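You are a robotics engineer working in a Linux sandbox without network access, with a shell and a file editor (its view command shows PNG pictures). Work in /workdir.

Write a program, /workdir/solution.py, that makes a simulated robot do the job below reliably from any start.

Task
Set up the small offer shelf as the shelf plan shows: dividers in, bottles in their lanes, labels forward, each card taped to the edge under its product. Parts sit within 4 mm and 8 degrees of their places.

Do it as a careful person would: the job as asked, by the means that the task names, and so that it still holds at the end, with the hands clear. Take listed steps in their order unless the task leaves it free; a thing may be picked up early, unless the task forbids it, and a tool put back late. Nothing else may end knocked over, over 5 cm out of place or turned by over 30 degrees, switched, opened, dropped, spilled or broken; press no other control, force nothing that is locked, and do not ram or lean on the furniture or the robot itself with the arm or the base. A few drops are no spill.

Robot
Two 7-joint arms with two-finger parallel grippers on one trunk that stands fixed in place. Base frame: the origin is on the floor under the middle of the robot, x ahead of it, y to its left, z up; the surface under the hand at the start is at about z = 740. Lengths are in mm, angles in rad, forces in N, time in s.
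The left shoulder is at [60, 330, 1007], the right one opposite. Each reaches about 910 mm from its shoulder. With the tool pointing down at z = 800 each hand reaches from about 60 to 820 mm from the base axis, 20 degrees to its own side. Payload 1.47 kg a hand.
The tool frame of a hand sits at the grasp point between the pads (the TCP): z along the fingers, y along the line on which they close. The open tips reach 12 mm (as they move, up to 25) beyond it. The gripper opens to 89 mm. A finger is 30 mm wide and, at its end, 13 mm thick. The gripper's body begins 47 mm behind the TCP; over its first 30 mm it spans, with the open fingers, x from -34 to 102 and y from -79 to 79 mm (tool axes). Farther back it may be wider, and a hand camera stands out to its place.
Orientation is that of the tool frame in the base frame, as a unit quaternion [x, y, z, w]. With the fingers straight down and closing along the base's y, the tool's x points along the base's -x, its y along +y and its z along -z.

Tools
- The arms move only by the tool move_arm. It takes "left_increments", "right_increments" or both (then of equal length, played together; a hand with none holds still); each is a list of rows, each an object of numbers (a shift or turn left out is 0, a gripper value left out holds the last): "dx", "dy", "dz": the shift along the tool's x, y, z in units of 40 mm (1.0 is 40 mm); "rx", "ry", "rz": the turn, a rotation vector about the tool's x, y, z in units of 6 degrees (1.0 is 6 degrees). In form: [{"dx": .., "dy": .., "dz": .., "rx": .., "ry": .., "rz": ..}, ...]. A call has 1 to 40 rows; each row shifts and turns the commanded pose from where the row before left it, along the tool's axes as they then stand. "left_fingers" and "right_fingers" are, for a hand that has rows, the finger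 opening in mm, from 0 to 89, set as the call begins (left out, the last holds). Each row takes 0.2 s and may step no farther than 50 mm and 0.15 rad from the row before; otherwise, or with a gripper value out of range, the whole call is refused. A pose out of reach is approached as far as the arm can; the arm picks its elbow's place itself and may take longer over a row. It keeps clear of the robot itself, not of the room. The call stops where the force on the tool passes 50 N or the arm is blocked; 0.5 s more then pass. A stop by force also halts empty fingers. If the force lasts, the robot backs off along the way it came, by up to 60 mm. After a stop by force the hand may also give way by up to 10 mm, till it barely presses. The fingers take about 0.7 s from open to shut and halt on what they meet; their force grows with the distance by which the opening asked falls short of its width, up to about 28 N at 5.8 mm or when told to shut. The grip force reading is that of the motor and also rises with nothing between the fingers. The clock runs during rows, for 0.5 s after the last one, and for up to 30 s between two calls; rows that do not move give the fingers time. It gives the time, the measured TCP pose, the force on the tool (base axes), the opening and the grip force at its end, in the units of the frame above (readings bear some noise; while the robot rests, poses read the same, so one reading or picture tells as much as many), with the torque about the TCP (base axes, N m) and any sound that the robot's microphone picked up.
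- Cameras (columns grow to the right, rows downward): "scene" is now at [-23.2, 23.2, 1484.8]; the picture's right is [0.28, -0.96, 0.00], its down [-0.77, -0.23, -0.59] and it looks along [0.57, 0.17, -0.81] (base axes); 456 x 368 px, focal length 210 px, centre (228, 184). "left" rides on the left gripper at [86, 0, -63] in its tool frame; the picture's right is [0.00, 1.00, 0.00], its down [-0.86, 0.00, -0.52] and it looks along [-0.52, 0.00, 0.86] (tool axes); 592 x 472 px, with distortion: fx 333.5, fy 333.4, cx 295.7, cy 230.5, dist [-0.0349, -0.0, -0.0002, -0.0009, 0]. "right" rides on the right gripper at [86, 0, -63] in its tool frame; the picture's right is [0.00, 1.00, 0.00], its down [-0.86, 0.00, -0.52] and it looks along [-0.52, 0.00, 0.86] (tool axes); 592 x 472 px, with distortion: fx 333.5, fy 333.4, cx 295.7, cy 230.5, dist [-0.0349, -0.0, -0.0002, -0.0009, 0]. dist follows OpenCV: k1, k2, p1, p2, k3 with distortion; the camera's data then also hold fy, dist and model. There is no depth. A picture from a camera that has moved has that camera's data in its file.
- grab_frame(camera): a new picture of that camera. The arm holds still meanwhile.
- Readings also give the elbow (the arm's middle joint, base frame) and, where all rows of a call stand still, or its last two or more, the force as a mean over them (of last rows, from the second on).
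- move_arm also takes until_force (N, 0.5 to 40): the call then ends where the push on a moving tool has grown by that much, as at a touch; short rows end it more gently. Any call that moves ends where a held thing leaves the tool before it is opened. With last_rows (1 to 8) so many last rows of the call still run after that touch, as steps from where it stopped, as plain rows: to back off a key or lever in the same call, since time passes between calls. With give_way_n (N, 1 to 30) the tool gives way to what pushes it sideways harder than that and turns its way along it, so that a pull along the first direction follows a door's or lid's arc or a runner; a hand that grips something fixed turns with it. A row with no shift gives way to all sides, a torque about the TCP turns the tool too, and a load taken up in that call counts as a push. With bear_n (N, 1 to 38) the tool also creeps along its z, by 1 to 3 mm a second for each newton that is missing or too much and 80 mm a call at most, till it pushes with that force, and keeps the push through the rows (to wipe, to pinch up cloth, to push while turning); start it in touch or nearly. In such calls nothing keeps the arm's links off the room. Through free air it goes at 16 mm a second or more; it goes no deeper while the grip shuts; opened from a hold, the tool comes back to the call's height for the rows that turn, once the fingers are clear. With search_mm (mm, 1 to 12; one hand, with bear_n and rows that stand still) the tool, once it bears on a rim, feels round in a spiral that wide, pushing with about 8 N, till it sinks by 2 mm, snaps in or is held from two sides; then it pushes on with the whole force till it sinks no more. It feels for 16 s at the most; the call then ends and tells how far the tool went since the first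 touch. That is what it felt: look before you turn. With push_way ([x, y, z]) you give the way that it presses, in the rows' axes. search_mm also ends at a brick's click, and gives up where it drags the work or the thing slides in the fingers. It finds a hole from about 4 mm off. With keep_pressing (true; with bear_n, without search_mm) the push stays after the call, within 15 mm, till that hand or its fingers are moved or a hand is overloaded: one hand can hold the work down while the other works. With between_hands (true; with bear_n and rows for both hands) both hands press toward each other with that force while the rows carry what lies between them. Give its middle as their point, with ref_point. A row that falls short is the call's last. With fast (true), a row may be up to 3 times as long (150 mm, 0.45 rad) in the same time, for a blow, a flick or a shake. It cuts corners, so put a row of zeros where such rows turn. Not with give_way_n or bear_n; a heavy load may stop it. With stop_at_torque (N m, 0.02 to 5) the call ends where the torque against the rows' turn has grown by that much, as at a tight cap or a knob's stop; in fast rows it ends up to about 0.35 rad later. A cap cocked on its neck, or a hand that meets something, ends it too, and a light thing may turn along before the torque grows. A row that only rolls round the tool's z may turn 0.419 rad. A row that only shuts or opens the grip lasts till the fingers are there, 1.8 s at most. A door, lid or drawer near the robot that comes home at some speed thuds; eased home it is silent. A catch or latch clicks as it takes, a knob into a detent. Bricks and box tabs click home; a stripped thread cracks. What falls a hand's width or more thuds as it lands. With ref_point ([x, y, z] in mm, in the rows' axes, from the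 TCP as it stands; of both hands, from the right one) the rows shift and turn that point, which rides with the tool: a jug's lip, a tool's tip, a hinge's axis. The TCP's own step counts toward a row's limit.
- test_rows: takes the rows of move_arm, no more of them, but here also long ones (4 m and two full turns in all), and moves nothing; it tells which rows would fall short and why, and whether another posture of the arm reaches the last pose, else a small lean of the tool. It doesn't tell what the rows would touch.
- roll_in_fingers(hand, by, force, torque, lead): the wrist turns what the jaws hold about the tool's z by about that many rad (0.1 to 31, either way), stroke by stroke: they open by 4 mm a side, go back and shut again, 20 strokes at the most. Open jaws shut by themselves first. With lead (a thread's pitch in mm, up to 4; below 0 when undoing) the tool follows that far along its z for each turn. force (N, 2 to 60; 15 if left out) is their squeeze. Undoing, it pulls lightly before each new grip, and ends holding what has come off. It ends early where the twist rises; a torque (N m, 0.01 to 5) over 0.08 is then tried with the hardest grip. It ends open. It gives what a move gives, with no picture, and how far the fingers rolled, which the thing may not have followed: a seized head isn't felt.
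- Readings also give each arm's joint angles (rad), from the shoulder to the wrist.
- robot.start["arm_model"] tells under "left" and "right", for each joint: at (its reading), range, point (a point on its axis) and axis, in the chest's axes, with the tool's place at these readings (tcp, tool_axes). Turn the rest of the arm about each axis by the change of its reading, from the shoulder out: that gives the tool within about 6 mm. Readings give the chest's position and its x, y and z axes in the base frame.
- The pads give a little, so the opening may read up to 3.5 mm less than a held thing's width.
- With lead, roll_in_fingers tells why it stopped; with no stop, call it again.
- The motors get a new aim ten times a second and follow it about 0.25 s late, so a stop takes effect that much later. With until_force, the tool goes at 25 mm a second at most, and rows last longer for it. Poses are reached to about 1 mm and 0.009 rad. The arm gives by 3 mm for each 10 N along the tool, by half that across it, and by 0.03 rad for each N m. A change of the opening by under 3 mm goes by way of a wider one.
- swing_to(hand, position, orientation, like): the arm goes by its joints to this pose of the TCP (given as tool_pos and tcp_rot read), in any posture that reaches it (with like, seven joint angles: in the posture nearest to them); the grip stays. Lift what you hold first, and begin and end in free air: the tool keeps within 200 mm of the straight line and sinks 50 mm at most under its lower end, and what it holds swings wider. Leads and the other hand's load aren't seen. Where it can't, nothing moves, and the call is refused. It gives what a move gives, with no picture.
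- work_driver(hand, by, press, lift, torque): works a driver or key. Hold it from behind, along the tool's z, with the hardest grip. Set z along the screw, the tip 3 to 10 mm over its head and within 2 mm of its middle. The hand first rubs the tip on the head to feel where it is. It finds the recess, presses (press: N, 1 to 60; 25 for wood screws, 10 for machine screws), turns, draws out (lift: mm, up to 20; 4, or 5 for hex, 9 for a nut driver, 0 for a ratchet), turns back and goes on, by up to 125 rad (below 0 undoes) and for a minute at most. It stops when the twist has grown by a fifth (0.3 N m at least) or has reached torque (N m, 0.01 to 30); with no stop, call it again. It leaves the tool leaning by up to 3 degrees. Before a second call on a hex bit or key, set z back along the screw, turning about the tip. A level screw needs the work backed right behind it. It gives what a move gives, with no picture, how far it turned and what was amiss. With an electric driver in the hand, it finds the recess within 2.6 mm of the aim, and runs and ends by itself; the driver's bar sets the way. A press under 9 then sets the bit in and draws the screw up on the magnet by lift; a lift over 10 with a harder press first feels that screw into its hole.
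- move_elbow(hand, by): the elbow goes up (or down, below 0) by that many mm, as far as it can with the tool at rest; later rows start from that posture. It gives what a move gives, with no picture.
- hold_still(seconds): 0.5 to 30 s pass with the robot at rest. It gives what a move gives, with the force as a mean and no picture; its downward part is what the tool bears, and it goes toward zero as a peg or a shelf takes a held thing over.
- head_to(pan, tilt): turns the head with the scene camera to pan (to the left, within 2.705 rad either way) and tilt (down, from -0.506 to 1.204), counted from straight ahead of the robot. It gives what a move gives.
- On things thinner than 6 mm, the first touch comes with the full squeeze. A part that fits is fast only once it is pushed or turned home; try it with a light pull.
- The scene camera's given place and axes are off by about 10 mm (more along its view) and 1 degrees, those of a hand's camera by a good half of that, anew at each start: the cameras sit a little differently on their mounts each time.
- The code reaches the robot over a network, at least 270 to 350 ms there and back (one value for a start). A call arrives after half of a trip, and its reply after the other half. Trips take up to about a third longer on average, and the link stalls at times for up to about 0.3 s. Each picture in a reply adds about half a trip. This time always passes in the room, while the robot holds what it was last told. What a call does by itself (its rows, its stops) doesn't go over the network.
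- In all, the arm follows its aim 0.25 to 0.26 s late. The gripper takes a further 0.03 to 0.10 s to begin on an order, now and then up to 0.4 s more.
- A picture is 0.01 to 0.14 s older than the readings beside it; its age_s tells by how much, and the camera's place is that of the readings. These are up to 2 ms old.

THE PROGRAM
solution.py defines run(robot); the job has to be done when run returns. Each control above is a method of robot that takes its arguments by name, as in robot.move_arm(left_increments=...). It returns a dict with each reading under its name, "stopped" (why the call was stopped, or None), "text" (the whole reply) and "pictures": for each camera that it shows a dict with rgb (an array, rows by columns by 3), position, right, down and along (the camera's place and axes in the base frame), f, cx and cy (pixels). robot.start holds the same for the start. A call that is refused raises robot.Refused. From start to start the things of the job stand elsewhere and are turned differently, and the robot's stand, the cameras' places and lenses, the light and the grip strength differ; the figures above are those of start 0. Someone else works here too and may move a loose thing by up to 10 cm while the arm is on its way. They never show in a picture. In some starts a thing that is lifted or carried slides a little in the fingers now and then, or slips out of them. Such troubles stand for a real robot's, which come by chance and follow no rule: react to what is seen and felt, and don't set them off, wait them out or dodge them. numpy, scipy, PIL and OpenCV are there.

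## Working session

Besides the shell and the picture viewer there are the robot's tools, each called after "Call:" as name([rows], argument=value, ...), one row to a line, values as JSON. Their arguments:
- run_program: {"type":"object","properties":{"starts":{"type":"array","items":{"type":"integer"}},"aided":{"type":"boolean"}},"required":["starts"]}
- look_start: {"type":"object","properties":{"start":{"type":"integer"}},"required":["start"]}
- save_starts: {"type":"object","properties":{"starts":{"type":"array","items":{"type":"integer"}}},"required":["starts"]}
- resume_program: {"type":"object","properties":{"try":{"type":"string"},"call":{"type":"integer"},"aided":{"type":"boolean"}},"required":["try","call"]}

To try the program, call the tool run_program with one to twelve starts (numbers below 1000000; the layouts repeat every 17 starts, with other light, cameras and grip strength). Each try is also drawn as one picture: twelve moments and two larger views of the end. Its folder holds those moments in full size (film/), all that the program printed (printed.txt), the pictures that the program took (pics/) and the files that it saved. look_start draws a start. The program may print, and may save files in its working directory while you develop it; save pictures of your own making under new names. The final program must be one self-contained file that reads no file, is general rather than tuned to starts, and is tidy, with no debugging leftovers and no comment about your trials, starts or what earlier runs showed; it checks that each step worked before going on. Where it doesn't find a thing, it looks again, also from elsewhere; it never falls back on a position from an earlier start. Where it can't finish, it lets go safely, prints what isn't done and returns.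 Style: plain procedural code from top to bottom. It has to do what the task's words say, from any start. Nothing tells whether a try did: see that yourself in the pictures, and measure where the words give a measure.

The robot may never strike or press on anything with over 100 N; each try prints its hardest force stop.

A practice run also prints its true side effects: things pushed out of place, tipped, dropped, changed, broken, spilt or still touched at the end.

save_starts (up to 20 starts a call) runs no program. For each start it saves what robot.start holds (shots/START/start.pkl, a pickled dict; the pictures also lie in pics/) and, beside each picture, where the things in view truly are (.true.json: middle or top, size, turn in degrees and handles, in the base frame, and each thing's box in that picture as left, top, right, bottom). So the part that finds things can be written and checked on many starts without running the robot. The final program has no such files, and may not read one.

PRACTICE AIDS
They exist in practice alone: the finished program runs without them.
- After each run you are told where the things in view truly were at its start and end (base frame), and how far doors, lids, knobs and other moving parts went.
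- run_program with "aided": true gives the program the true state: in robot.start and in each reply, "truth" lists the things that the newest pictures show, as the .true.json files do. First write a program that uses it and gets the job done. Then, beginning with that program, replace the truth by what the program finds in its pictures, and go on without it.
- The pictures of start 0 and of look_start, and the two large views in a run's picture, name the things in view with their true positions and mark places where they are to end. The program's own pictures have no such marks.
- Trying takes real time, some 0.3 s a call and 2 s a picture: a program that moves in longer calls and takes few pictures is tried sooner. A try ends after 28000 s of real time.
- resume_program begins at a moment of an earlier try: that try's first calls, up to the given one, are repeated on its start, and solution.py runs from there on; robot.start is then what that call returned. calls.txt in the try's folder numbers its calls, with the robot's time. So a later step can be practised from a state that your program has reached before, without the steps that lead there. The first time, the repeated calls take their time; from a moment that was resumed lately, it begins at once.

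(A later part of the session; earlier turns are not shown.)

```bash
cd /workdir && ls && wc -l src/*.py dev/*.py && cat src/a_base.py src/b_arm.py
```

```text
__pycache__
build.sh
dev
pics
runs
shots
solution.py
src
start0
t_truth.py
   89 src/a_base.py
  100 src/b_arm.py
  259 src/c_motion.py
  117 src/d_camera.py
  104 src/e_shelf.py
  122 src/f_colour.py
  116 src/h_plan.py
  125 src/i_handle.py
  148 dev/aided_run.py
   59 dev/base0.py
   28 dev/cam0.py
   33 dev/fake.py
   32 dev/kin0.py
   28 dev/lib.py
   14 dev/mont.py
   53 dev/mot0.py
   49 dev/survey_run.py
   19 dev/t1.py
   66 dev/t2.py
   10 dev/t3.py
   37 dev/t_plan.py
   39 dev/tail_log.py
   35 dev/x1.py
 1682 total
"""Sets up the offer shelf: dividers into the slots, bottles into the lanes, cards onto the edge.

Lengths are in mm. A pose is a 4 x 4 matrix in the base frame. The shelf's frame lies in the middle
of the deck's front edge, with x to the back, y to the left and z up. A thing's frame has the same
axes once the thing is in its place; it lies in a bottle's foot and in a plate's top edge.
"""
import itertools
from types import SimpleNamespace

import cv2
import numpy as np
from scipy.ndimage import gaussian_filter1d
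from scipy.optimize import least_squares
from scipy.spatial.transform import Rotation

HANDS = ("left", "right")
SIDE = {"left": 1, "right": -1}
OTHER = {"left": "right", "right": "left"}
PRODUCTS = ("floor wash", "surface cleaner", "bath cleaner", "toilet gel")

TABLE_Z = 740.0
DECK_HEIGHT = 104.4
DECK_DEPTH, DECK_HALF, EDGE_DROP = 148.9, 238.0, 35.0
PITCH, SLOT_X = 108.0, 78.0

world = SimpleNamespace()


# ---------------------------------------------------------------- geometry

def unit(vector):
    return np.asarray(vector, float) / np.linalg.norm(vector)


def wrap(angle):
    return (angle + np.pi) % (2 * np.pi) - np.pi


def shift(x, y, z):
    pose = np.eye(4)
    pose[:3, 3] = x, y, z
    return pose


def turn(x, y, z):
    pose = np.eye(4)
    pose[:3, :3] = cv2.Rodrigues(np.array([x, y, z], float))[0]
    return pose


def upright(x, y, z, yaw):
    return shift(x, y, z) @ turn(0, 0, yaw)


def inverse(pose):
    return np.linalg.inv(pose)


def apply(pose, points):
    return np.asarray(points, float) @ pose[:3, :3].T + pose[:3, 3]


def rotation_vector(pose):
    return Rotation.from_matrix(pose[:3, :3]).as_rotvec()


def yaw_of(pose):
    return np.arctan2(pose[1, 0] - pose[0, 1], pose[0, 0] + pose[1, 1])


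def tilt_of(pose):
    return np.arccos(np.clip(pose[2, 2], -1, 1))


def distance(first, second):
    return np.linalg.norm(first[:3, 3] - second[:3, 3])


def angle_between(first, second):
    return np.linalg.norm(rotation_vector(inverse(first) @ second))


def grid(*axes):
    return np.stack(np.meshgrid(*axes, indexing="ij"), -1).reshape(-1, len(axes)).astype(float)


DOWN = turn(np.pi, 0, 0)


# ---------------------------------------------------------------- the arms' reach

def load_arms(start):
    chest = np.eye(4)
    chest[:3, :3], chest[:3, 3] = np.transpose(start["chest axes"]), start["chest position"]
    world.arm = {}
    for hand in HANDS:
        model = start["arm_model"][hand]
        axes = np.array([unit(chest[:3, :3] @ axis) for axis in model["axis"]])
        tool = turn(*Rotation.from_matrix(chest[:3, :3] @ np.transpose(model["tool_axes"])).as_rotvec())
        tool[:3, 3] = apply(chest, model["tcp"])
        points = apply(chest, model["point"])
        cross = np.array([np.cross(np.eye(3), axis) for axis in axes])
        world.arm[hand] = SimpleNamespace(
            zero=np.array(model["at"]), limits=np.transpose(model["range"]), points=points, axes=axes,
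            cross=cross, cross2=cross @ cross, tool=tool, shoulder=points[0])


def forward(hand, joints):
    """The tool's pose, and a point on each joint's axis with that axis."""
    arm = world.arm[hand]
    angles = (joints - arm.zero)[:, None, None]
    turns = np.eye(3) + np.sin(angles) * arm.cross + (1 - np.cos(angles)) * arm.cross2
    links = np.tile(np.eye(4), (7, 1, 1))
    links[:, :3, :3], links[:, :3, 3] = turns, arm.points - (turns @ arm.points[..., None])[..., 0]
    for i in range(1, 7):
        links[i] = links[i - 1] @ links[i]
    points = (links[:, :3, :3] @ arm.points[..., None])[..., 0] + links[:, :3, 3]
    return links[6] @ arm.tool, points, (links[:, :3, :3] @ arm.axes[..., None])[..., 0]


def solve_joints(hand, pose, joints, spare=0.06):
    """The joints nearest to the given ones that reach the pose, or None."""
    low, high = world.arm[hand].limits
    for _ in range(25):
        tool, points, axes = forward(hand, joints)
        miss = np.concatenate([pose[:3, 3] - tool[:3, 3], 200 * cv2.Rodrigues(pose[:3, :3] @ tool[:3, :3].T)[0][:, 0]])
        if miss @ miss < 0.25:
            return joints if np.all((joints > low + spare) & (joints < high - spare)) else None
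        jacobian = np.vstack([np.cross(axes, tool[:3, 3] - points).T, 200 * axes.T])
        step = jacobian.T @ np.linalg.solve(jacobian @ jacobian.T + 25 * np.eye(6), miss)
        joints = joints + step * min(1, 0.35 / np.abs(step).max())
    return None


def bearing(hand, point):
    way = point - world.arm[hand].shoulder
    return np.arctan2(way[1], way[0])


def lean_and_roll(hand, pose):
    """The tool's lean from straight down, and its roll from the camera facing away from the shoulder."""
    axis = np.array([pose[1, 2], -pose[0, 2], 0])
    size = np.linalg.norm(axis)
    lean = axis / max(size, 1e-9) * np.arctan2(size, -pose[2, 2])
    side = turn(*-lean)[:3, :3] @ pose[:3, 0]
    return lean, wrap(np.arctan2(side[1], side[0]) - bearing(hand, pose[:3, 3] - 200 * pose[:3, 2]))


def stretch(hand, pose):
    """How far the wrist is from the shoulder; the straight arm spans 649 mm."""
    way = pose[:3, 3] - 247 * pose[:3, 2] - world.arm[hand].shoulder
    along = way @ pose[:3, 2]
    return np.hypot(along, np.sqrt(max(way @ way - along ** 2, 0)) - 76)


def easy_joints(hand, pose):
    """The joints that reach the pose with the elbow up, well within their ranges, or None."""
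    roll = lean_and_roll(hand, pose)[1]
    if not 190 < stretch(hand, pose) < 644 or abs(roll) > 2.75:
        return None
    guess = [-SIDE[hand] * bearing(hand, pose[:3, 3] - 200 * pose[:3, 2]), 0.2, 0, 1.6, 0, 1.3, SIDE[hand] * roll]
    joints = solve_joints(hand, pose, np.array(guess), spare=0.25)
    return joints if joints is not None and 0.3 < joints[5] < 2.7 and abs(joints[4]) < 1.7 else None


def between(hand, start, goal, step=40.0):
    """Poses along the straight line, rolling the way round that the last joint allows."""
    (lean0, roll0), (lean1, roll1) = lean_and_roll(hand, start), lean_and_roll(hand, goal)
    yaw0 = roll0 + bearing(hand, start[:3, 3] - 200 * start[:3, 2])
    yaw1 = roll1 + bearing(hand, goal[:3, 3] - 200 * goal[:3, 2])
    if abs(wrap(yaw1 - yaw0)) < 0.3:
        yaw1 = yaw0 + wrap(yaw1 - yaw0)
    count = int(max(distance(start, goal) / step, (np.linalg.norm(lean1 - lean0) + abs(yaw1 - yaw0)) / 0.13)) + 1
    return [shift(*(start[:3, 3] * (1 - t) + goal[:3, 3] * t)) @ turn(*(lean0 * (1 - t) + lean1 * t))
            @ turn(0, 0, yaw0 * (1 - t) + yaw1 * t) @ DOWN for t in np.arange(1, count + 1) / count]


def follow(hand, poses, joints):
    """The joints that the arm goes through along the poses, or None where it cannot follow."""
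    track = []
    for pose in poses:
        after = solve_joints(hand, pose, joints) if stretch(hand, pose) < 647 else None
        if after is None or np.abs(after - joints).max() > 0.45:
            return None
        joints = after
        track.append(joints)
    return track
```

```bash
cd /workdir && cat src/c_motion.py
```

```text
# ---------------------------------------------------------------- room to move in

def box(pose, low, high):
    low, high = np.array(low, float), np.array(high, float)
    return pose @ shift(*(low + high) / 2), (high - low) / 2


def boxes_of(thing, pose):
    if thing.kind == "bottle":
        return [box(pose, (-18.5, -27, 0), (18.5, 27, 122)), box(pose, (-13.5, -13.5, 122), (13.5, 13.5, 153))]
    if thing.kind == "divider":
        return [box(pose, (-2.5, -55.5, -55), (2.5, 55.5, 0))]
    return [box(pose, (-0.5, -45, -64), (0.5, 45, 0))]


def shelf_boxes():
    return [box(world.shelf, low, high) for low, high in (
        ((0, -DECK_HALF, -DECK_HEIGHT), (DECK_DEPTH, DECK_HALF, 0)), ((145, -DECK_HALF, 38), (150, DECK_HALF, 59)),
        ((122, -242, 0), (151, -222, 63)), ((122, 222, 0), (151, 242, 63)))]


def as_room(boxes):
    return np.array([inverse(pose) for pose, _ in boxes]), np.array([half for _, half in boxes])


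def fixtures():
    return as_room(shelf_boxes())


def obstacles(without=None):
    """Everything that an arm must not touch, as boxes."""
    base = np.eye(4)
    found = [box(base, (-500, -1200, 0), (1500, 1200, TABLE_Z)), box(base, (-90, -60, 0), (30, 60, 1600))] + world.unseen
    if world.shelf is not None:
        found += shelf_boxes() + [box(world.shelf, (500, -900, -99), (600, 900, 900)), box(world.plan, (-3, -213, -34), (60, 213, 270))]
    for thing in world.things:
        if thing.pose is not None and all(thing is not left_out for left_out in (without, *world.load.values())):
            found += boxes_of(thing, thing.pose)
    return as_room(found)


def hand_balls(opening):
    """The gripper with its camera as balls: x, y, z and radius in the tool's frame."""
    finger, knuckle = opening / 2 + 6.5, max(opening / 2 + 20, 36)
    return np.vstack([
        grid((-8, 8), (-finger, finger), (18, 5, -10, -25), (7,)), grid((0,), (-knuckle, knuckle), (-45, -65), (15,)),
        grid((0,), (-16, 16), (-82, -115, -150), (35,)), grid((0,), (0,), (-195, -240), (48,)),
        [(90, 0, -80, 23), (55, 0, -110, 22)]])


def load_balls(thing, grasp):
    """Points all over a held thing, in the tool's frame."""
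    points = [apply(pose, grid((-1, 1), (-1, 0, 1), (-1, -0.3, 0.3, 1)) * half)
              for pose, half in boxes_of(thing, inverse(grasp))]
    return np.pad(np.vstack(points), ((0, 0), (0, 1)))


def carried(balls, poses):
    poses = np.asarray(poses)
    centres = balls[:, :3] @ poses[:, :3, :3].transpose(0, 2, 1) + poses[:, None, :3, 3]
    return np.concatenate([centres, np.broadcast_to(balls[:, 3:], centres.shape[:2] + (1,))], -1)


def link_balls(hand, joints):
    points = forward(hand, joints)[1]
    centres = np.vstack([np.linspace(points[1], points[3], 5)[1:], np.linspace(points[3], points[4], 7)[1:]])
    return np.pad(centres, ((0, 0), (0, 1)), constant_values=58)


def other_arm(hand):
    other = OTHER[hand]
    stand = [np.append(world.arm[other].shoulder - (0, 0, down), 70) for down in (0, 100, 200)]
    return np.vstack([stand, link_balls(other, joints_of(other)), carried(balls_of(other), [pose_of(other)])[0]])


def balls_of(hand):
    balls = hand_balls(max(world.reading[hand + "_width"], world.opening[hand]))
    return balls if world.load[hand] is None else np.vstack([balls, load_balls(world.load[hand], world.grasp[hand])])


def gaps(balls, room, arm=None):
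    """How far each ball is from the nearest obstacle; the other arm counts as 20 mm thicker than it is."""
    x, y, z, radius = flat = balls.reshape(-1, 4).T.astype(np.float32)
    frames, halves = (part.astype(np.float32) for part in room)
    beyond = [np.abs(frames[:, i, :3] @ flat[:3] + frames[:, i, 3:]) - halves[:, i, None] for i in range(3)]
    gap = np.sqrt(sum(np.maximum(each, 0) ** 2 for each in beyond).min(0))
    if arm is not None:
        ax, ay, az, thick = arm.T.astype(np.float32)[..., None]
        gap = np.minimum(gap, (np.sqrt((x - ax) ** 2 + (y - ay) ** 2 + (z - az) ** 2) - thick - 20).min(0))
    return (gap - radius).reshape(balls.shape[:-1])


def in_sight(eye, points, room):
    """Which of the points no obstacle hides from the eye."""
    start = (room[0][:, :3, :3] @ eye + room[0][:, :3, 3])[:, None]
    way = (points - eye) @ room[0][:, :3, :3].transpose(0, 2, 1) + 1e-9
    near, far = (-room[1][:, None] - start) / way, (room[1][:, None] - start) / way
    enter, leave = np.minimum(near, far).max(2), np.maximum(near, far).min(2)
    return ~np.any((enter < leave) & (enter < 0.985) & (leave > 0), axis=0)


def within_reach(hand, pose, pivot, leans=range(0, 46, 5), limit=630):
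    """The pose, leaned about the pivot (a point of the tool) until the arm reaches it; or None."""
    point = apply(pose, pivot)
    way = bearing(hand, point)
    for lean in np.radians(leans):
        leaned = shift(*point) @ turn(lean * np.sin(way), -lean * np.cos(way), 0) @ shift(*-point) @ pose
        if stretch(hand, leaned) < limit:
            return leaned
    return None


def detours(hand, start, goal, pivot):
    """Lists of poses to go by, the shortest first."""
    rng = np.random.default_rng(0)
    ends = [apply(pose, pivot) for pose in (start, goal)]
    middle = between(hand, start, goal)
    middle = middle[(len(middle) - 1) // 2]
    ways = [(0, [])]
    for i in range(400):
        level = rng.uniform(max(ends[0][2], ends[1][2]), 1230)
        stray = rng.normal(size=(3, 2)) * np.array([[40], [130], [40]]) * (rng.random((3, 1)) < (i > 20) * 0.5)
        vias = [shift(*offset, level - apply(pose, pivot)[2]) @ pose for pose, offset in zip((start, middle, goal), stray)]
        vias = [via for via, kept in zip(vias, rng.random(3) < 0.8) if kept]
        points = np.array([ends[0]] + [apply(via, pivot) for via in vias] + [ends[1]])
        ways.append((np.linalg.norm(np.diff(points, axis=0), axis=1).sum() + 15 * len(vias), vias))
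    for _, vias in sorted(ways, key=lambda way: way[0]):
        vias = [within_reach(hand, via, pivot) for via in vias]
        if all(via is not None for via in vias):
            yield vias


def route(hand, start, goal, joints, balls, room, step):
    """Poses from start to goal that the arm can follow with 25 mm to spare, or nearly as much as the ends leave."""
    arm = other_arm(hand)
    ends = carried(balls, [start, goal])
    at_ends = gaps(ends, room, arm).min(1)
    at_ends = np.minimum(0.75 * at_ends, at_ends - 1)

    def free(poses):
        swept = carried(balls, poses)
        gone = np.linalg.norm(swept[:, None, :, :2] - ends[..., :2], axis=3)
        return np.all(gaps(swept, room, arm) >= np.minimum(25, (at_ends[:, None] + 0.1 * gone).min(1)))

    for vias in detours(hand, start, goal, np.array([0, 0, balls[:, 2].max()])):
        legs = list(itertools.pairwise([start, *vias, goal]))
        poses = [pose for leg in legs for pose in between(hand, *leg, step)]
        if min(np.hypot(*(pose[:2, 3] - world.arm[hand].shoulder[:2])) for pose in poses) < 150 or not free(poses[::3]):
            continue
        track = follow(hand, poses, joints) if free([pose for leg in legs for pose in between(hand, *leg, 10)]) else None
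        if track and gaps(np.array([link_balls(hand, q) for q in track]), room, arm).min() > 15:
            return poses
    return None


# ---------------------------------------------------------------- moving

def pose_of(hand):
    pose = shift(*world.reading[hand + "_tool_pos"])
    pose[:3, :3] = Rotation.from_quat(world.reading[hand + "_tcp_rot"]).as_matrix()
    return pose


def joints_of(hand):
    return np.array(world.reading[hand + "_joint angles"], float)


def play(hand, poses, fingers=None, rest=2, **options):
    """Moves the hand through the poses; gives why it was stopped, or None."""
    rows = []
    for pose in poses:
        step = inverse(world.aim[hand]) @ pose
        values = np.concatenate([step[:3, 3] / 40, rotation_vector(step) / np.radians(6)])
        rows.append(dict(zip(("dx", "dy", "dz", "rx", "ry", "rz"), map(float, values))))
        world.aim[hand] = pose
    rows += [{"dx": 0.0}] * rest
    if fingers is not None:
        options[hand + "_fingers"] = world.opening[hand] = float(fingers)
    for first in range(0, len(rows), 40):
        world.reading = world.robot.move_arm(**{hand + "_increments": rows[first:first + 40]}, **options)
        stopped = world.reading["stopped"] or ("out of reach" if "out of reach" in world.reading["text"] else None)
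        if stopped:
            world.aim[hand] = pose_of(hand)
            return stopped
    return None


def glide(hand, goal, step=20.0, **options):
    return play(hand, between(hand, world.aim[hand], goal, step), **options)


def nudge(hand, way, step=20.0, **options):
    return glide(hand, shift(*way) @ world.aim[hand], step, **options)


def set_fingers(hand, opening):
    play(hand, [], opening, rest=2 + int(abs(opening - world.reading[hand + "_width"]) / 22))


def settle(hand, goal, within=0.7):
    """Corrects the aim until the measured pose is the goal."""
    for gain in (1, 0.8, 0.7, 0.6, 0.5, 0.5):
        miss = goal[:3, 3] - pose_of(hand)[:3, 3]
        twist = rotation_vector(goal @ inverse(pose_of(hand)))
        if np.linalg.norm(miss) < within and np.linalg.norm(twist) < 0.008:
            return
        aim = turn(*gain * twist) @ world.aim[hand]
        aim[:3, 3] = world.aim[hand][:3, 3] + gain * miss
        must(glide(hand, aim, 10.0))


def must(stopped):
    if stopped:
        raise RuntimeError(f"a move was stopped: {stopped}")


def straighten_arm(hand):
    """Brings the elbow back up and the joints back toward the middle of their ranges, where they have drifted."""
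    pose, joints = pose_of(hand), joints_of(hand)
    easy = easy_joints(hand, pose)
    if easy is None or np.abs(easy - joints).max() < 0.55:
        return
    swept = carried(balls_of(hand), [forward(hand, q)[0] for q in np.linspace(joints, easy, 12)])
    if world.load[hand] is None and gaps(swept, obstacles(), other_arm(hand)).min() > 55:
        try:
            world.reading = world.robot.swing_to(
                hand=hand, position=pose[:3, 3].tolist(), like=easy.tolist(),
                orientation=Rotation.from_matrix(pose[:3, :3]).as_quat().tolist())
        except world.robot.Refused:
            pass
    if forward(hand, easy)[1][3, 2] - forward(hand, joints_of(hand))[1][3, 2] > 20:
        world.reading = world.robot.move_elbow(hand=hand, by=300)
    world.aim[hand] = pose_of(hand)


def way_to(hand, goal, fingers=None):
    balls = balls_of(hand) if fingers is None else np.vstack([balls_of(hand), hand_balls(fingers)])
    step = 45.0 if world.load[hand] is None else 30.0
    return route(hand, world.aim[hand], goal, joints_of(hand), balls, obstacles(), step)


def travel(hand, goal, fingers=None):
    """Takes the hand to the goal, clear of everything known."""
    poses = way_to(hand, goal, fingers)
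    if poses is None:
        raise RuntimeError(f"the {hand} hand finds no free way")
    must(play(hand, poses, fingers, rest=3))


def park_pose(hand):
    return shift(380, SIDE[hand] * 560, 1130) @ turn(0, 0, SIDE[hand] * 0.6) @ DOWN


def park(hand):
    if distance(world.aim[hand], park_pose(hand)) > 10:
        travel(hand, park_pose(hand))
        straighten_arm(hand)
```

```bash
cd /workdir && cat src/d_camera.py src/e_shelf.py
```

```text
# ---------------------------------------------------------------- cameras

LENS = shift(86, 0, -63) @ turn(0, -0.5439, 0) @ turn(0, 0, np.pi / 2)


def mounted(view, error):
    """The view with its camera's place corrected by the mount's error (mm, then 1/300 rad)."""
    pose = view.given @ shift(*error[:3]) @ turn(*error[3:] / 300)
    return SimpleNamespace(**{**vars(view), "pose": pose, "eye": pose[:3, 3]})


def project(view, points):
    local = (np.asarray(points, float) - view.eye) @ view.pose[:3, :3]
    x, y = (local[..., i] / np.maximum(local[..., 2], 1e-3) for i in (0, 1))
    k1, k2, p1, p2, k3 = view.distortion
    r2 = np.minimum(x * x + y * y, 3)
    radial = 1 + r2 * (k1 + r2 * (k2 + r2 * k3))
    return np.stack([x * radial + 2 * p1 * x * y + p2 * (r2 + 2 * x * x),
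                     y * radial + 2 * p2 * x * y + p1 * (r2 + 2 * y * y)], -1) * view.focal + view.centre


def sample(image, pixels, smooth=cv2.INTER_LINEAR):
    """The image's values at the pixels; 0 outside it."""
    flat = np.clip(pixels, -9, 9999).astype(np.float32).reshape(-1, 2)
    rows = np.pad(flat, ((0, -len(flat) % 256 or 256), (0, 0))).reshape(-1, 256, 2)
    values = cv2.remap(image, rows, None, smooth).reshape((-1,) + image.shape[2:])
    return values[:len(flat)].reshape(pixels.shape[:-1] + image.shape[2:])


def paint(mask, view, points, value):
    corners = np.clip(project(view, points), -3000, 3000).astype(np.int32)
    cv2.fillConvexPoly(mask, cv2.convexHull(corners), value)


def make_view(camera, picture, tool=None, opening=0.0):
    given = shift(*picture["position"])
    given[:3, :3] = Rotation.from_matrix(np.column_stack([picture[k] for k in ("right", "down", "along")])).as_matrix()
    rgb = picture["rgb"].astype(np.float32)
    view = mounted(SimpleNamespace(
        camera=camera, given=given, rgb=rgb, features={}, focal=np.array([picture["f"], picture.get("fy", picture["f"])]),
        centre=np.array([picture["cx"], picture["cy"]]), distortion=np.array(picture.get("dist", np.zeros(5)), float),
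        clear=np.pad(np.ones((rgb.shape[0] - 8, rgb.shape[1] - 8), np.float32), 4)), world.mount[camera])
    if tool is not None:
        tip = 26 - 12.5 * (opening / 89) ** 3
        for side, (inner, outer, short) in itertools.product((-1, 1), ((-1, 12, 0), (3, 22, 28), (6, 46 - opening / 8, 52))):
            finger = grid((-16, 16), side * (opening / 2 + np.array([inner, outer])), (-55, tip - short))
            paint(view.clear, view, apply(tool, finger), 0)
    return view


def photograph(camera):
    picture = world.robot.grab_frame(camera=camera)["pictures"][camera]
    fingers = (pose_of(camera), world.reading[camera + "_width"]) if camera in HANDS else ()
    view = make_view(camera, picture, *fingers)
    return view if world.shelf is None else balance(view)


def viewpoints(hand, eyes, target, roll=None):
    """Free poses of the hand from which its camera looks at the target, at most one for each eye."""
    room, arm, balls = obstacles(), other_arm(hand), balls_of(hand)
    wanted = 0.5 * lean_and_roll(hand, world.aim[hand])[1] if roll is None else roll
    for eye in eyes:
        along = unit(target - eye)
        right = unit(np.cross(along, (0.01, 1, 0.1)))
        camera = shift(*eye)
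        camera[:3, :3] = np.column_stack([right, np.cross(along, right), along])
        options = []
        for spin in np.radians(np.arange(0, 360, 15)):
            pose = camera @ turn(0, 0, spin) @ inverse(LENS)
            lean, rolled = lean_and_roll(hand, pose)
            if stretch(hand, pose) < 632 and np.hypot(*(pose[:2, 3] - world.arm[hand].shoulder[:2])) > 220:
                options.append((abs(rolled - wanted) + max(np.linalg.norm(lean) - 0.9, 0) * 3, pose))
        for _, pose in sorted(options, key=lambda option: option[0]):
            joints = easy_joints(hand, pose)
            if joints is not None and gaps(np.vstack([carried(balls, [pose])[0], link_balls(hand, joints)]), room, arm).min() > 30:
                yield pose
                break


def look_from(hand, eyes, target, roll=None):
    """A view of the target from the first of the eyes that the hand's camera gets to; None if there is none."""
    for pose in itertools.islice(viewpoints(hand, eyes, target, roll), 4):
        poses = way_to(hand, pose)
        if poses is not None:
            must(play(hand, poses, rest=3))
            view = photograph(hand)
            straighten_arm(hand)
            return view
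    return None


def look(hand, eye, target, roll=None):
    """A view of the target from the eye, or from as near to it as the hand gets."""
    home = world.arm[hand].shoulder + (300, 0, 200)
    view = look_from(hand, np.linspace(eye, home, 16), target, roll)
    if view is None:
        raise RuntimeError(f"the {hand} hand finds no place to look from")
    return view


def look_at_face(hand, thing, pose, spots, sides, away=260.0):
    """A view of spots on a thing's face (side -1 is its front), as square and as little hidden as can be had."""
    room, target, options = obstacles(thing), apply(pose, np.mean(spots, 0)), []
    for azimuth, height in np.radians(grid(range(0, 360, 20), (25, 35, 45, 55, 65))):
        way = np.array([np.cos(azimuth) * np.cos(height), np.sin(azimuth) * np.cos(height), np.sin(height)])
        facing = max(side * way @ pose[:3, 0] for side in sides)
        eye = target + away * way
        if facing > 0.25:
            shown = in_sight(eye, apply(pose, spots), room).mean()
            options.append((min(facing, 0.65) * shown ** 2 - np.linalg.norm(eye - world.aim[hand][:3, 3]) / 3000, eye))
    return look_from(hand, [eye for _, eye in sorted(options, key=lambda option: -option[0])], target)


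def on_shelf(*point):
    return apply(world.shelf, point)


# ---------------------------------------------------------------- fitting outlines to pictures

BRIGHTER, DARKER, ANY, DARK_LINE = range(4)


def stroke(start, end, outward, look, spacing=6.0):
    """An edge as rows of: a point, the way along it, the way out across it, and how it looks from inside out."""
    start, end = np.array(start, float), np.array(end, float)
    points = np.linspace(start, end, max(2, round(np.linalg.norm(end - start) / spacing)))
    return np.hstack([points, np.tile([*unit(end - start), *outward, look], (len(points), 1))])


def find_edges(view, pose, outline, reach):
    """Where the picture shows the outline's points: (the points seen, their pixels, the normals there)."""
    points = apply(pose, outline[:, :3])
    pixels = project(view, points)
    along = project(view, points + outline[:, 3:6] @ pose[:3, :3].T) - pixels
    along /= np.maximum(np.linalg.norm(along, axis=1, keepdims=True), 1e-9)
    normals = along[:, ::-1] * (-1, 1)
    normals *= np.sign(((project(view, points + outline[:, 6:9] @ pose[:3, :3].T) - pixels) * normals).sum(1))[:, None]
    steps = np.arange(-reach - 3, reach + 3.01, 0.25)
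    across = pixels[:, None] + steps[:, None] * normals[:, None]
    profile = np.mean([sample(view.rgb, across + k * along[:, None], cv2.INTER_CUBIC) for k in (-2, -1, 0, 1, 2)], 0)
    profile /= np.maximum(profile.mean((1, 2), keepdims=True), 0) + 20
    slope = gaussian_filter1d(profile, 3, axis=1, order=1) * 4
    answers = [slope.mean(2), -slope.mean(2), np.sqrt((slope ** 2).mean(2)),
               gaussian_filter1d(profile.mean(2), 4, axis=1, order=2) * 40]
    answer = np.choose(outline[:, 9:].astype(int), answers)[:, 12:-12]
    steps, rows = steps[12:-12], np.arange(len(outline))
    peaks = (answer[:, 1:-1] > answer[:, :-2]) & (answer[:, 1:-1] >= answer[:, 2:])
    merit = np.minimum(answer[:, 1:-1], 0.25) * peaks * np.exp(-0.5 * (steps[1:-1] / reach) ** 2)
    best = merit.argmax(1) + 1
    before, peak, after = (answer[rows, best + k] for k in (-1, 0, 1))
    offset = steps[best] + 0.125 * (before - after) / np.minimum(before - 2 * peak + after, -1e-9)
    seen = (merit.max(1) > 0.02) & (sample(view.clear, across[:, [8, -9]]).min(1) > 0.99)
    return outline[seen, :3], (pixels + normals * offset[:, None])[seen], normals[seen]


def misses(view, pose, edges):
    points, pixels, normals = edges
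    return ((project(view, apply(pose, points)) - pixels) * normals).sum(1)


# ---------------------------------------------------------------- the shelf

def shelf_outline(eye):
    """The shelf's edges that show from the eye, in its own frame."""
    parts = [stroke((28, y, 0), (125, y, 0), (0, side, 0), BRIGHTER, 8)
             for side in (-1, 1) for y in PITCH * np.arange(-2, 3) + side * 3.7]
    parts += [stroke((x, -205, z), (x, 205, z), outward, look, 8) for x, z, outward, look, shown in (
        (0, 0, (-1, 0, 0), BRIGHTER, eye[0] > 5), (DECK_DEPTH, 0, (1, 0, 0), BRIGHTER, eye[0] < 140),
        (21.2, 0, (1, 0, 0), DARK_LINE, True), (146.9, 40.9, (0, 0, -1), BRIGHTER, eye[0] < 100)) if shown]
    return np.vstack(parts)


def spot_shelf(view, near, span):
    """The shelf's rough pose within the span round a pose: a blue deck with five dark slots. None if there is none."""
    logs = np.log(view.rgb + 8)
    blue = logs[..., 2] - logs[..., 0]
    grey = logs.mean(2)
    xs, ys = np.arange(-60, 200, 3.0), np.arange(-279, 280, 3.0)
    x, y = np.meshgrid(xs, ys, indexing="ij")
    deck = (x > 0) & (x < DECK_DEPTH) & (np.abs(y) < DECK_HALF)
    around = (x < -30) | (x > DECK_DEPTH) | (np.abs(y) > DECK_HALF + 12)
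    slots = deck & (x > 21) & (x < 135) & (np.abs(wrap(y / PITCH * 2 * np.pi)) < 0.2)
    best = (0.25, None)
    for yaw in np.radians(np.arange(-span[1], span[1] + 1, 2)):
        frame = near @ turn(0, 0, yaw)
        wide = [np.arange(axis[0] - span[0], axis[-1] + span[0] + 1, 3.0) for axis in (xs, ys)]
        pixels = project(view, apply(frame, grid(*wide, (0,)))).reshape(len(wide[0]), len(wide[1]), 2)
        seen = sample(view.clear, pixels) > 0.99
        flat_blue, flat_grey = sample(blue, pixels), sample(grey, pixels)
        blueness = np.clip((flat_blue - np.percentile(flat_blue[seen], 25) - 0.1) * 5, 0, 1)
        lines = np.clip((cv2.blur(flat_grey, (9, 1)) - flat_grey) * 3, 0, 1)
        score = sum(cv2.matchTemplate((image * seen).astype(np.float32), pattern.astype(np.float32), cv2.TM_CCORR)
                    for image, pattern in ((blueness, deck / deck.sum() - around / around.sum()), (lines, slots / slots.sum())))
        row, column = np.unravel_index(score.argmax(), score.shape)
        if score.max() > best[0]:
            best = (score.max(), frame @ shift(3 * row - span[0], 3 * column - span[0], 0))
    return best[1]


def calibrate(views):
    """Fits the shelf's pose and the errors of both camera mounts to the shelf's edges in the views."""
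    start = world.shelf

    def placed(values):
        errors = dict(zip(HANDS, (values[4:10], values[10:])))
        return start @ upright(*values[:3], values[3] / 300), [mounted(view, errors[view.camera]) for view in views]

    def residuals(values):
        shelf, moved = placed(values)
        return np.concatenate([misses(view, shelf, edges) for view, edges in zip(moved, found)] + [values / 15])

    values = np.zeros(16)
    for reach in (14, 10, 7, 5, 3, 2, 2):
        shelf, moved = placed(values)
        found = [find_edges(view, shelf, shelf_outline(apply(inverse(shelf), view.eye)), reach) for view in moved]
        values = least_squares(residuals, values, loss="cauchy", f_scale=max(0.4, reach / 4), max_nfev=12).x
    world.shelf = placed(values)[0]
    world.mount.update(left=values[4:10], right=values[10:])
    return np.mean(np.abs(residuals(values)) < 0.8)
```

```bash
cd /workdir && cat src/f_colour.py src/h_plan.py
```

```text
# ---------------------------------------------------------------- colours, and searching by them

TABLE_COLOUR = np.array([180, 175, 155], np.float32)

# Hue in degrees, saturation and brightness as ranges, in a picture balanced to the table's colour.
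COLOURS = {
    "floor wash": ((20, 35), (0.60, 1), (50, 400)), "floor wash cap": ((5, 28), (0.17, 0.58), (35, 150)),
    "surface cleaner": ((112, 152), (0.12, 0.42), (80, 400)), "surface cleaner cap": ((140, 176), (0.2, 0.65), (30, 135)),
    "bath cleaner": ((-48, -12), (0.27, 1), (30, 400)), "bath cleaner cap": ((24, 41), (0.19, 0.42), (185, 400)),
    "toilet gel": ((174, 200), (0.45, 1), (30, 400)), "toilet gel cap": ((35, 47), (0.55, 1), (140, 400)),
    "wood": ((26, 42), (0.33, 0.62), (45, 190)),
}


def balance(view):
    """Scales the view's colours so that the table has its usual one."""
    points = on_shelf(0, 0, 0) + grid(range(-160, 440, 12), range(-640, 380, 12), (-DECK_HEIGHT,))
    pixels = project(view, points)
    colours = sample(view.rgb, pixels[(sample(view.clear, pixels) > 0.99) & in_sight(view.eye, points, obstacles())])
    known = world.cast.get(view.camera)
    if known is not None:
        colours = colours[np.abs(np.log((colours + 1) / (colours[:, 1:2] + 1) / known)).max(1) < 0.07]
    if len(colours) > 60:
        table = np.median(colours, 0)
        world.cast.setdefault(view.camera, table / table[1])
    else:
        table = world.cast.get(view.camera, TABLE_COLOUR / 175) * np.percentile(view.rgb[..., 1], 70)
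    view.rgb = (view.rgb * TABLE_COLOUR / table).astype(np.float32)
    return view


def within(values, bounds, soft):
    return np.clip(np.minimum(values - bounds[0], bounds[1] + soft * (bounds[1] == 1) - values) / soft + 0.5, 0, 1)


def feature(view, name):
    """A picture, 0 to 1, of how well each pixel answers to the name."""
    if name not in view.features:
        rgb = cv2.GaussianBlur(view.rgb, (0, 0), 0.7) + 1
        hue, saturation, value = cv2.split(cv2.cvtColor(rgb, cv2.COLOR_RGB2HSV))
        if name == "white":
            image = np.clip((rgb[..., 2] / rgb[..., 0] - 0.88) / 0.09, 0, 1) * np.clip((value - 90) / 90, 0, 1)
            image *= np.clip((0.2 - saturation) / 0.08, 0, 1)
        elif name == "ink":
            image = np.clip((175 - rgb[..., 2]) / 80, 0, 1)
        elif name == "dark":
            image = np.clip((135 - value) / 50, 0, 1)
        else:
            hues, saturations, values = COLOURS[name]
            image = (within((hue + 90) % 360 - 90, hues, (hues[1] - hues[0]) / 3) * within(saturation, saturations, 0.08)
                     * within(value, values, 25))
        view.features[name] = image.astype(np.float32)
    return view.features[name]


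def probes(name, weight, points):
    """Points in a thing's frame that should show a feature (or, with a weight below 0, should not)."""
    return [(point, name, weight / len(points)) for point in np.array(points, float)]


def search(views, pattern, frame, span, cell, yaws, room):
    """How well the views fit the pattern for each yaw and each cell within the span round the frame."""
    border = int(max(np.hypot(*point[:2]) for point, _, _ in pattern) / cell) + 1
    inner = [2 * int(half / cell) + 1 for half in span]
    axes = [(np.arange(count + 2 * border) - count // 2 - border) * cell for count in inner]
    layers = {}
    for height in {point[2] for point, _, _ in pattern}:
        points = apply(frame, grid(*axes, (height,)))
        pixels = [project(view, points) for view in views]
        seen = [sample(view.clear, each) for view, each in zip(views, pixels)]
        for view, mask in zip(views, seen):
            mask[mask > 0] *= in_sight(view.eye, points[mask > 0], room)
        for name in {name for point, name, _ in pattern if point[2] == height}:
            total = sum(sample(feature(view, name), each) * mask for view, each, mask in zip(views, pixels, seen))
            layers[height, name] = (total / np.maximum(sum(seen) + 0.2, min(len(views), 2))).reshape(len(axes[0]), -1)
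    scores = np.zeros((len(yaws), *inner), np.float32)
    for score, yaw in zip(scores, yaws):
        offsets = np.round(apply(turn(0, 0, yaw), [point for point, _, _ in pattern])[:, :2] / cell).astype(int) + border
        for (i, j), (point, name, weight) in zip(offsets, pattern):
            score += weight * layers[point[2], name][i:i + inner[0], j:j + inner[1]]
    return scores


def peaks(scores, frame, cell, yaws, apart, count):
    """The best scores that lie apart from each other, with their poses."""
    best, which = cv2.GaussianBlur(scores.max(0), (0, 0), 0.7), scores.argmax(0)
    found = []
    for _ in range(count):
        i, j = np.unravel_index(best.argmax(), best.shape)
        found.append((best[i, j], frame @ upright((i - len(best) // 2) * cell, (j - best.shape[1] // 2) * cell, 0, yaws[which[i, j]])))
        cv2.circle(best, (int(j), int(i)), int(apart / cell), -9, -1)
    return found


# ---------------------------------------------------------------- the plan

PLAN_LEAN, PLAN_PITCH = 0.436, 88.0


def read_plan(views):
    """Finds the plan behind the shelf and reads its products from left to right. False if it cannot be read."""
    def drawn(ys, heights):
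        return apply(turn(0, PLAN_LEAN, 0), grid((0,), ys, heights))

    lanes = PLAN_PITCH * (1.5 - np.arange(4))
    pattern = (probes("ink", 0.5, drawn(np.add.outer(lanes, (-26, -10, 14)).ravel(), (156, 168)))
               + probes("ink", -0.5, drawn(np.add.outer(PLAN_PITCH * np.arange(-2, 3), (-16, 4)).ravel(), (156, 168)))
               + probes("ink", 0.5, drawn((-187, 187), (8, 30)) .tolist() + drawn(lanes, (84,)).tolist())
               + probes("ink", -0.5, drawn((-201, -172, -60, 60, 172, 201), (8, 30))))
    frame, yaws = world.shelf @ shift(290, 0, 0), np.radians(np.arange(-24, 25, 1.5))
    score, pose = peaks(search(views, pattern, frame, (90, 180), 3, yaws, fixtures()), frame, 3, yaws, 0, 1)[0]
    shown = np.zeros((4, 4))
    for view, (lane, y) in itertools.product(views, enumerate(lanes)):
        pixels = project(view, apply(pose, drawn(y + np.arange(-24, 15, 4), range(154, 173, 4))))
        shown[lane] += [np.mean(sample(feature(view, product) * view.clear, pixels)) for product in PRODUCTS]
    order = max(itertools.permutations(range(4)), key=lambda each: shown[range(4), each].sum())
    if score < 0.3 or shown[range(4), order].min() < 0.3:
        return False
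    world.plan, world.lanes = pose @ turn(0, PLAN_LEAN, 0), [PRODUCTS[i] for i in order]
    return True


# ---------------------------------------------------------------- choosing a hand and a grasp

OPEN_TO_TAKE = {"bottle": 50.0, "divider": 30.0, "card": 24.0}
OPEN_TO_LEAVE = {"bottle": 40.0, "divider": 20.0, "card": 12.0}
HELD_WIDTH = {"bottle": (23.0, 30.0), "divider": (2.5, 7.0), "card": (0.4, 2.0)}
BACK_OFF = 55.0


def slot_place(index):
    return world.shelf @ shift(SLOT_X, PITCH * (2 - index), 43.0)


def bottle_place(lane, x):
    return world.shelf @ shift(x, PITCH * (1.5 - lane), 0)


def card_place(lane):
    return world.shelf @ shift(-0.8, PITCH * (1.5 - lane), 6.3)


def grasps(kind):
    """The tool's poses in a thing's frame, each with how awkward it is, the handiest first."""
    if kind == "card":
        return [(0.0, shift(0, 0, 19.5) @ turn(0, 0, side * np.pi / 2) @ DOWN) for side in (-1, 1)]
    if kind == "divider":
        options = [(abs(lean), shift(0, 0, -12) @ turn(0, 0, side * np.pi / 2) @ turn(0, lean, 0) @ shift(0, 0, 12) @ DOWN)
                   for side in (-1, 1) for lean in np.radians(range(-40, 41, 10))]
    else:
        options = [(abs(lean) + 0.3 * abs(np.sin(spin)),
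                    shift(0, 0, 143 + 4 * abs(lean)) @ turn(0, 0, spin) @ turn(0, lean, 0) @ shift(0, 0, 13) @ DOWN)
                   for spin in np.radians(range(0, 360, 15)) for lean in np.radians((0, -10, -20, -30, -40, -48, 10, 20, 30))]
    return sorted(options, key=lambda option: option[0])


def entry(kind, place):
    """Where a carried thing waits before it goes straight into its place."""
    if kind == "card":
        return place @ shift(-22, 0, 4)
    depth = apply(inverse(world.shelf), place[:3, 3])[0]
    if kind == "bottle" and 0 < depth < DECK_DEPTH and place[2, 3] > TABLE_Z + 50:
        return shift(*world.shelf[:3, 0] * (40 - depth)) @ shift(0, 0, 16) @ place
    return shift(0, 0, 28) @ place


def reach_for(hand, thing, place, grasp):
    """The tool's pose on a thing; a divider has play enough for a slight lean toward the shoulder."""
    pose = place @ grasp
    leaned = within_reach(hand, pose, (0, 0, 30), (0, 1, 2, 3, 4), 640) if thing.kind == "divider" else None
    return pose if leaned is None else leaned


def effort(hand, thing, place, grasp, room, taking):
    """How hard it is to take or leave a thing there with that grasp; infinite where it cannot be done."""
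    pose = reach_for(hand, thing, place, grasp) if taking else place @ grasp
    moved = shift(0, 0, 25) @ pose if taking else entry(thing.kind, place) @ grasp
    poses = [pose, pose @ shift(0, 0, -35), moved]
    longest = max(stretch(hand, each) for each in poses)
    if longest > 644:
        return np.inf
    balls = hand_balls((OPEN_TO_TAKE if taking else OPEN_TO_LEAVE)[thing.kind])
    gap = gaps(carried(balls[balls[:, 2] < 0] if thing.kind == "card" else balls, poses), room).min()
    joints = easy_joints(hand, pose) if gap > 3 else None
    if joints is None or gaps(link_balls(hand, joints), room).min() < 20:
        return np.inf
    return max(longest - 610, 0) / 50 + max(12 - gap, 0) / 15 + max(abs(joints[6]) - 2, 0) + 0.2 * abs(joints[4])


def grasps_at(thing, place, taking, among=None):
    """What each hand and grasp costs at the place, for those that work."""
    room, options = obstacles(thing), grasps(thing.kind)
    keys = itertools.product(HANDS, range(len(options))) if among is None else among
    costs = {(hand, i): effort(hand, thing, place, options[i][1], room, taking) + options[i][0] / 2 for hand, i in keys}
    return {key: cost for key, cost in costs.items() if cost < np.inf}


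def stopovers(thing):
    """Free places where a thing can be set down to be taken anew."""
    if thing.kind == "divider":
        places = [slot_place(index) for index in (2, 1, 3, 0, 4)]
    elif thing.kind == "bottle":
        spots = [bottle_place(lane, 45) for lane in (1, 2, 0, 3)] + world.vacated
        places = [spot @ turn(0, 0, yaw) for spot in spots for yaw in np.radians(range(0, 360, 30))]
    else:
        places = []
    room = obstacles(thing)
    for place in places:
        points = carried(load_balls(thing, np.eye(4)), [shift(0, 0, 25) @ place])
        if gaps(points, room).min() > 12:
            yield place


def plan_move(thing, goal):
    """The next legs toward the goal, best first, as (cost, hand, grasp, place): straight there or to a stopover."""
    options = grasps(thing.kind)
    taking, leaving = grasps_at(thing, thing.pose, True), grasps_at(thing, goal, False)
    legs = [(taking[key] + leaving[key], key, goal) for key in taking if key in leaving]
    if taking and leaving and min([leg[0] for leg in legs], default=9) > 2:
        first, second = (sorted(costs, key=costs.get)[:40] for costs in (taking, leaving))
        for place in stopovers(thing):
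            down = grasps_at(thing, place, False, first)
            up = grasps_at(thing, place, True, second) if down else {}
            if up:
                key = min(down, key=lambda each: down[each] + taking[each])
                legs.append((1.5 + taking[key] + down[key] + min(up[each] + leaving[each] for each in up), key, place))
    return [(cost, hand, options[i][1], place) for cost, (hand, i), place in sorted(legs, key=lambda leg: leg[0])]


def can_carry(hand, thing, grasp, place):
    """Whether there is a free way from taking the thing to its place's entry."""
    start = shift(0, 0, 25) @ reach_for(hand, thing, thing.pose, grasp)
    joints = easy_joints(hand, start)
    balls = np.vstack([hand_balls(HELD_WIDTH[thing.kind][1]), load_balls(thing, grasp)])
    goal = entry(thing.kind, place) @ grasp
    return joints is not None and route(hand, start, goal, joints, balls, obstacles(thing), 30.0) is not None
```

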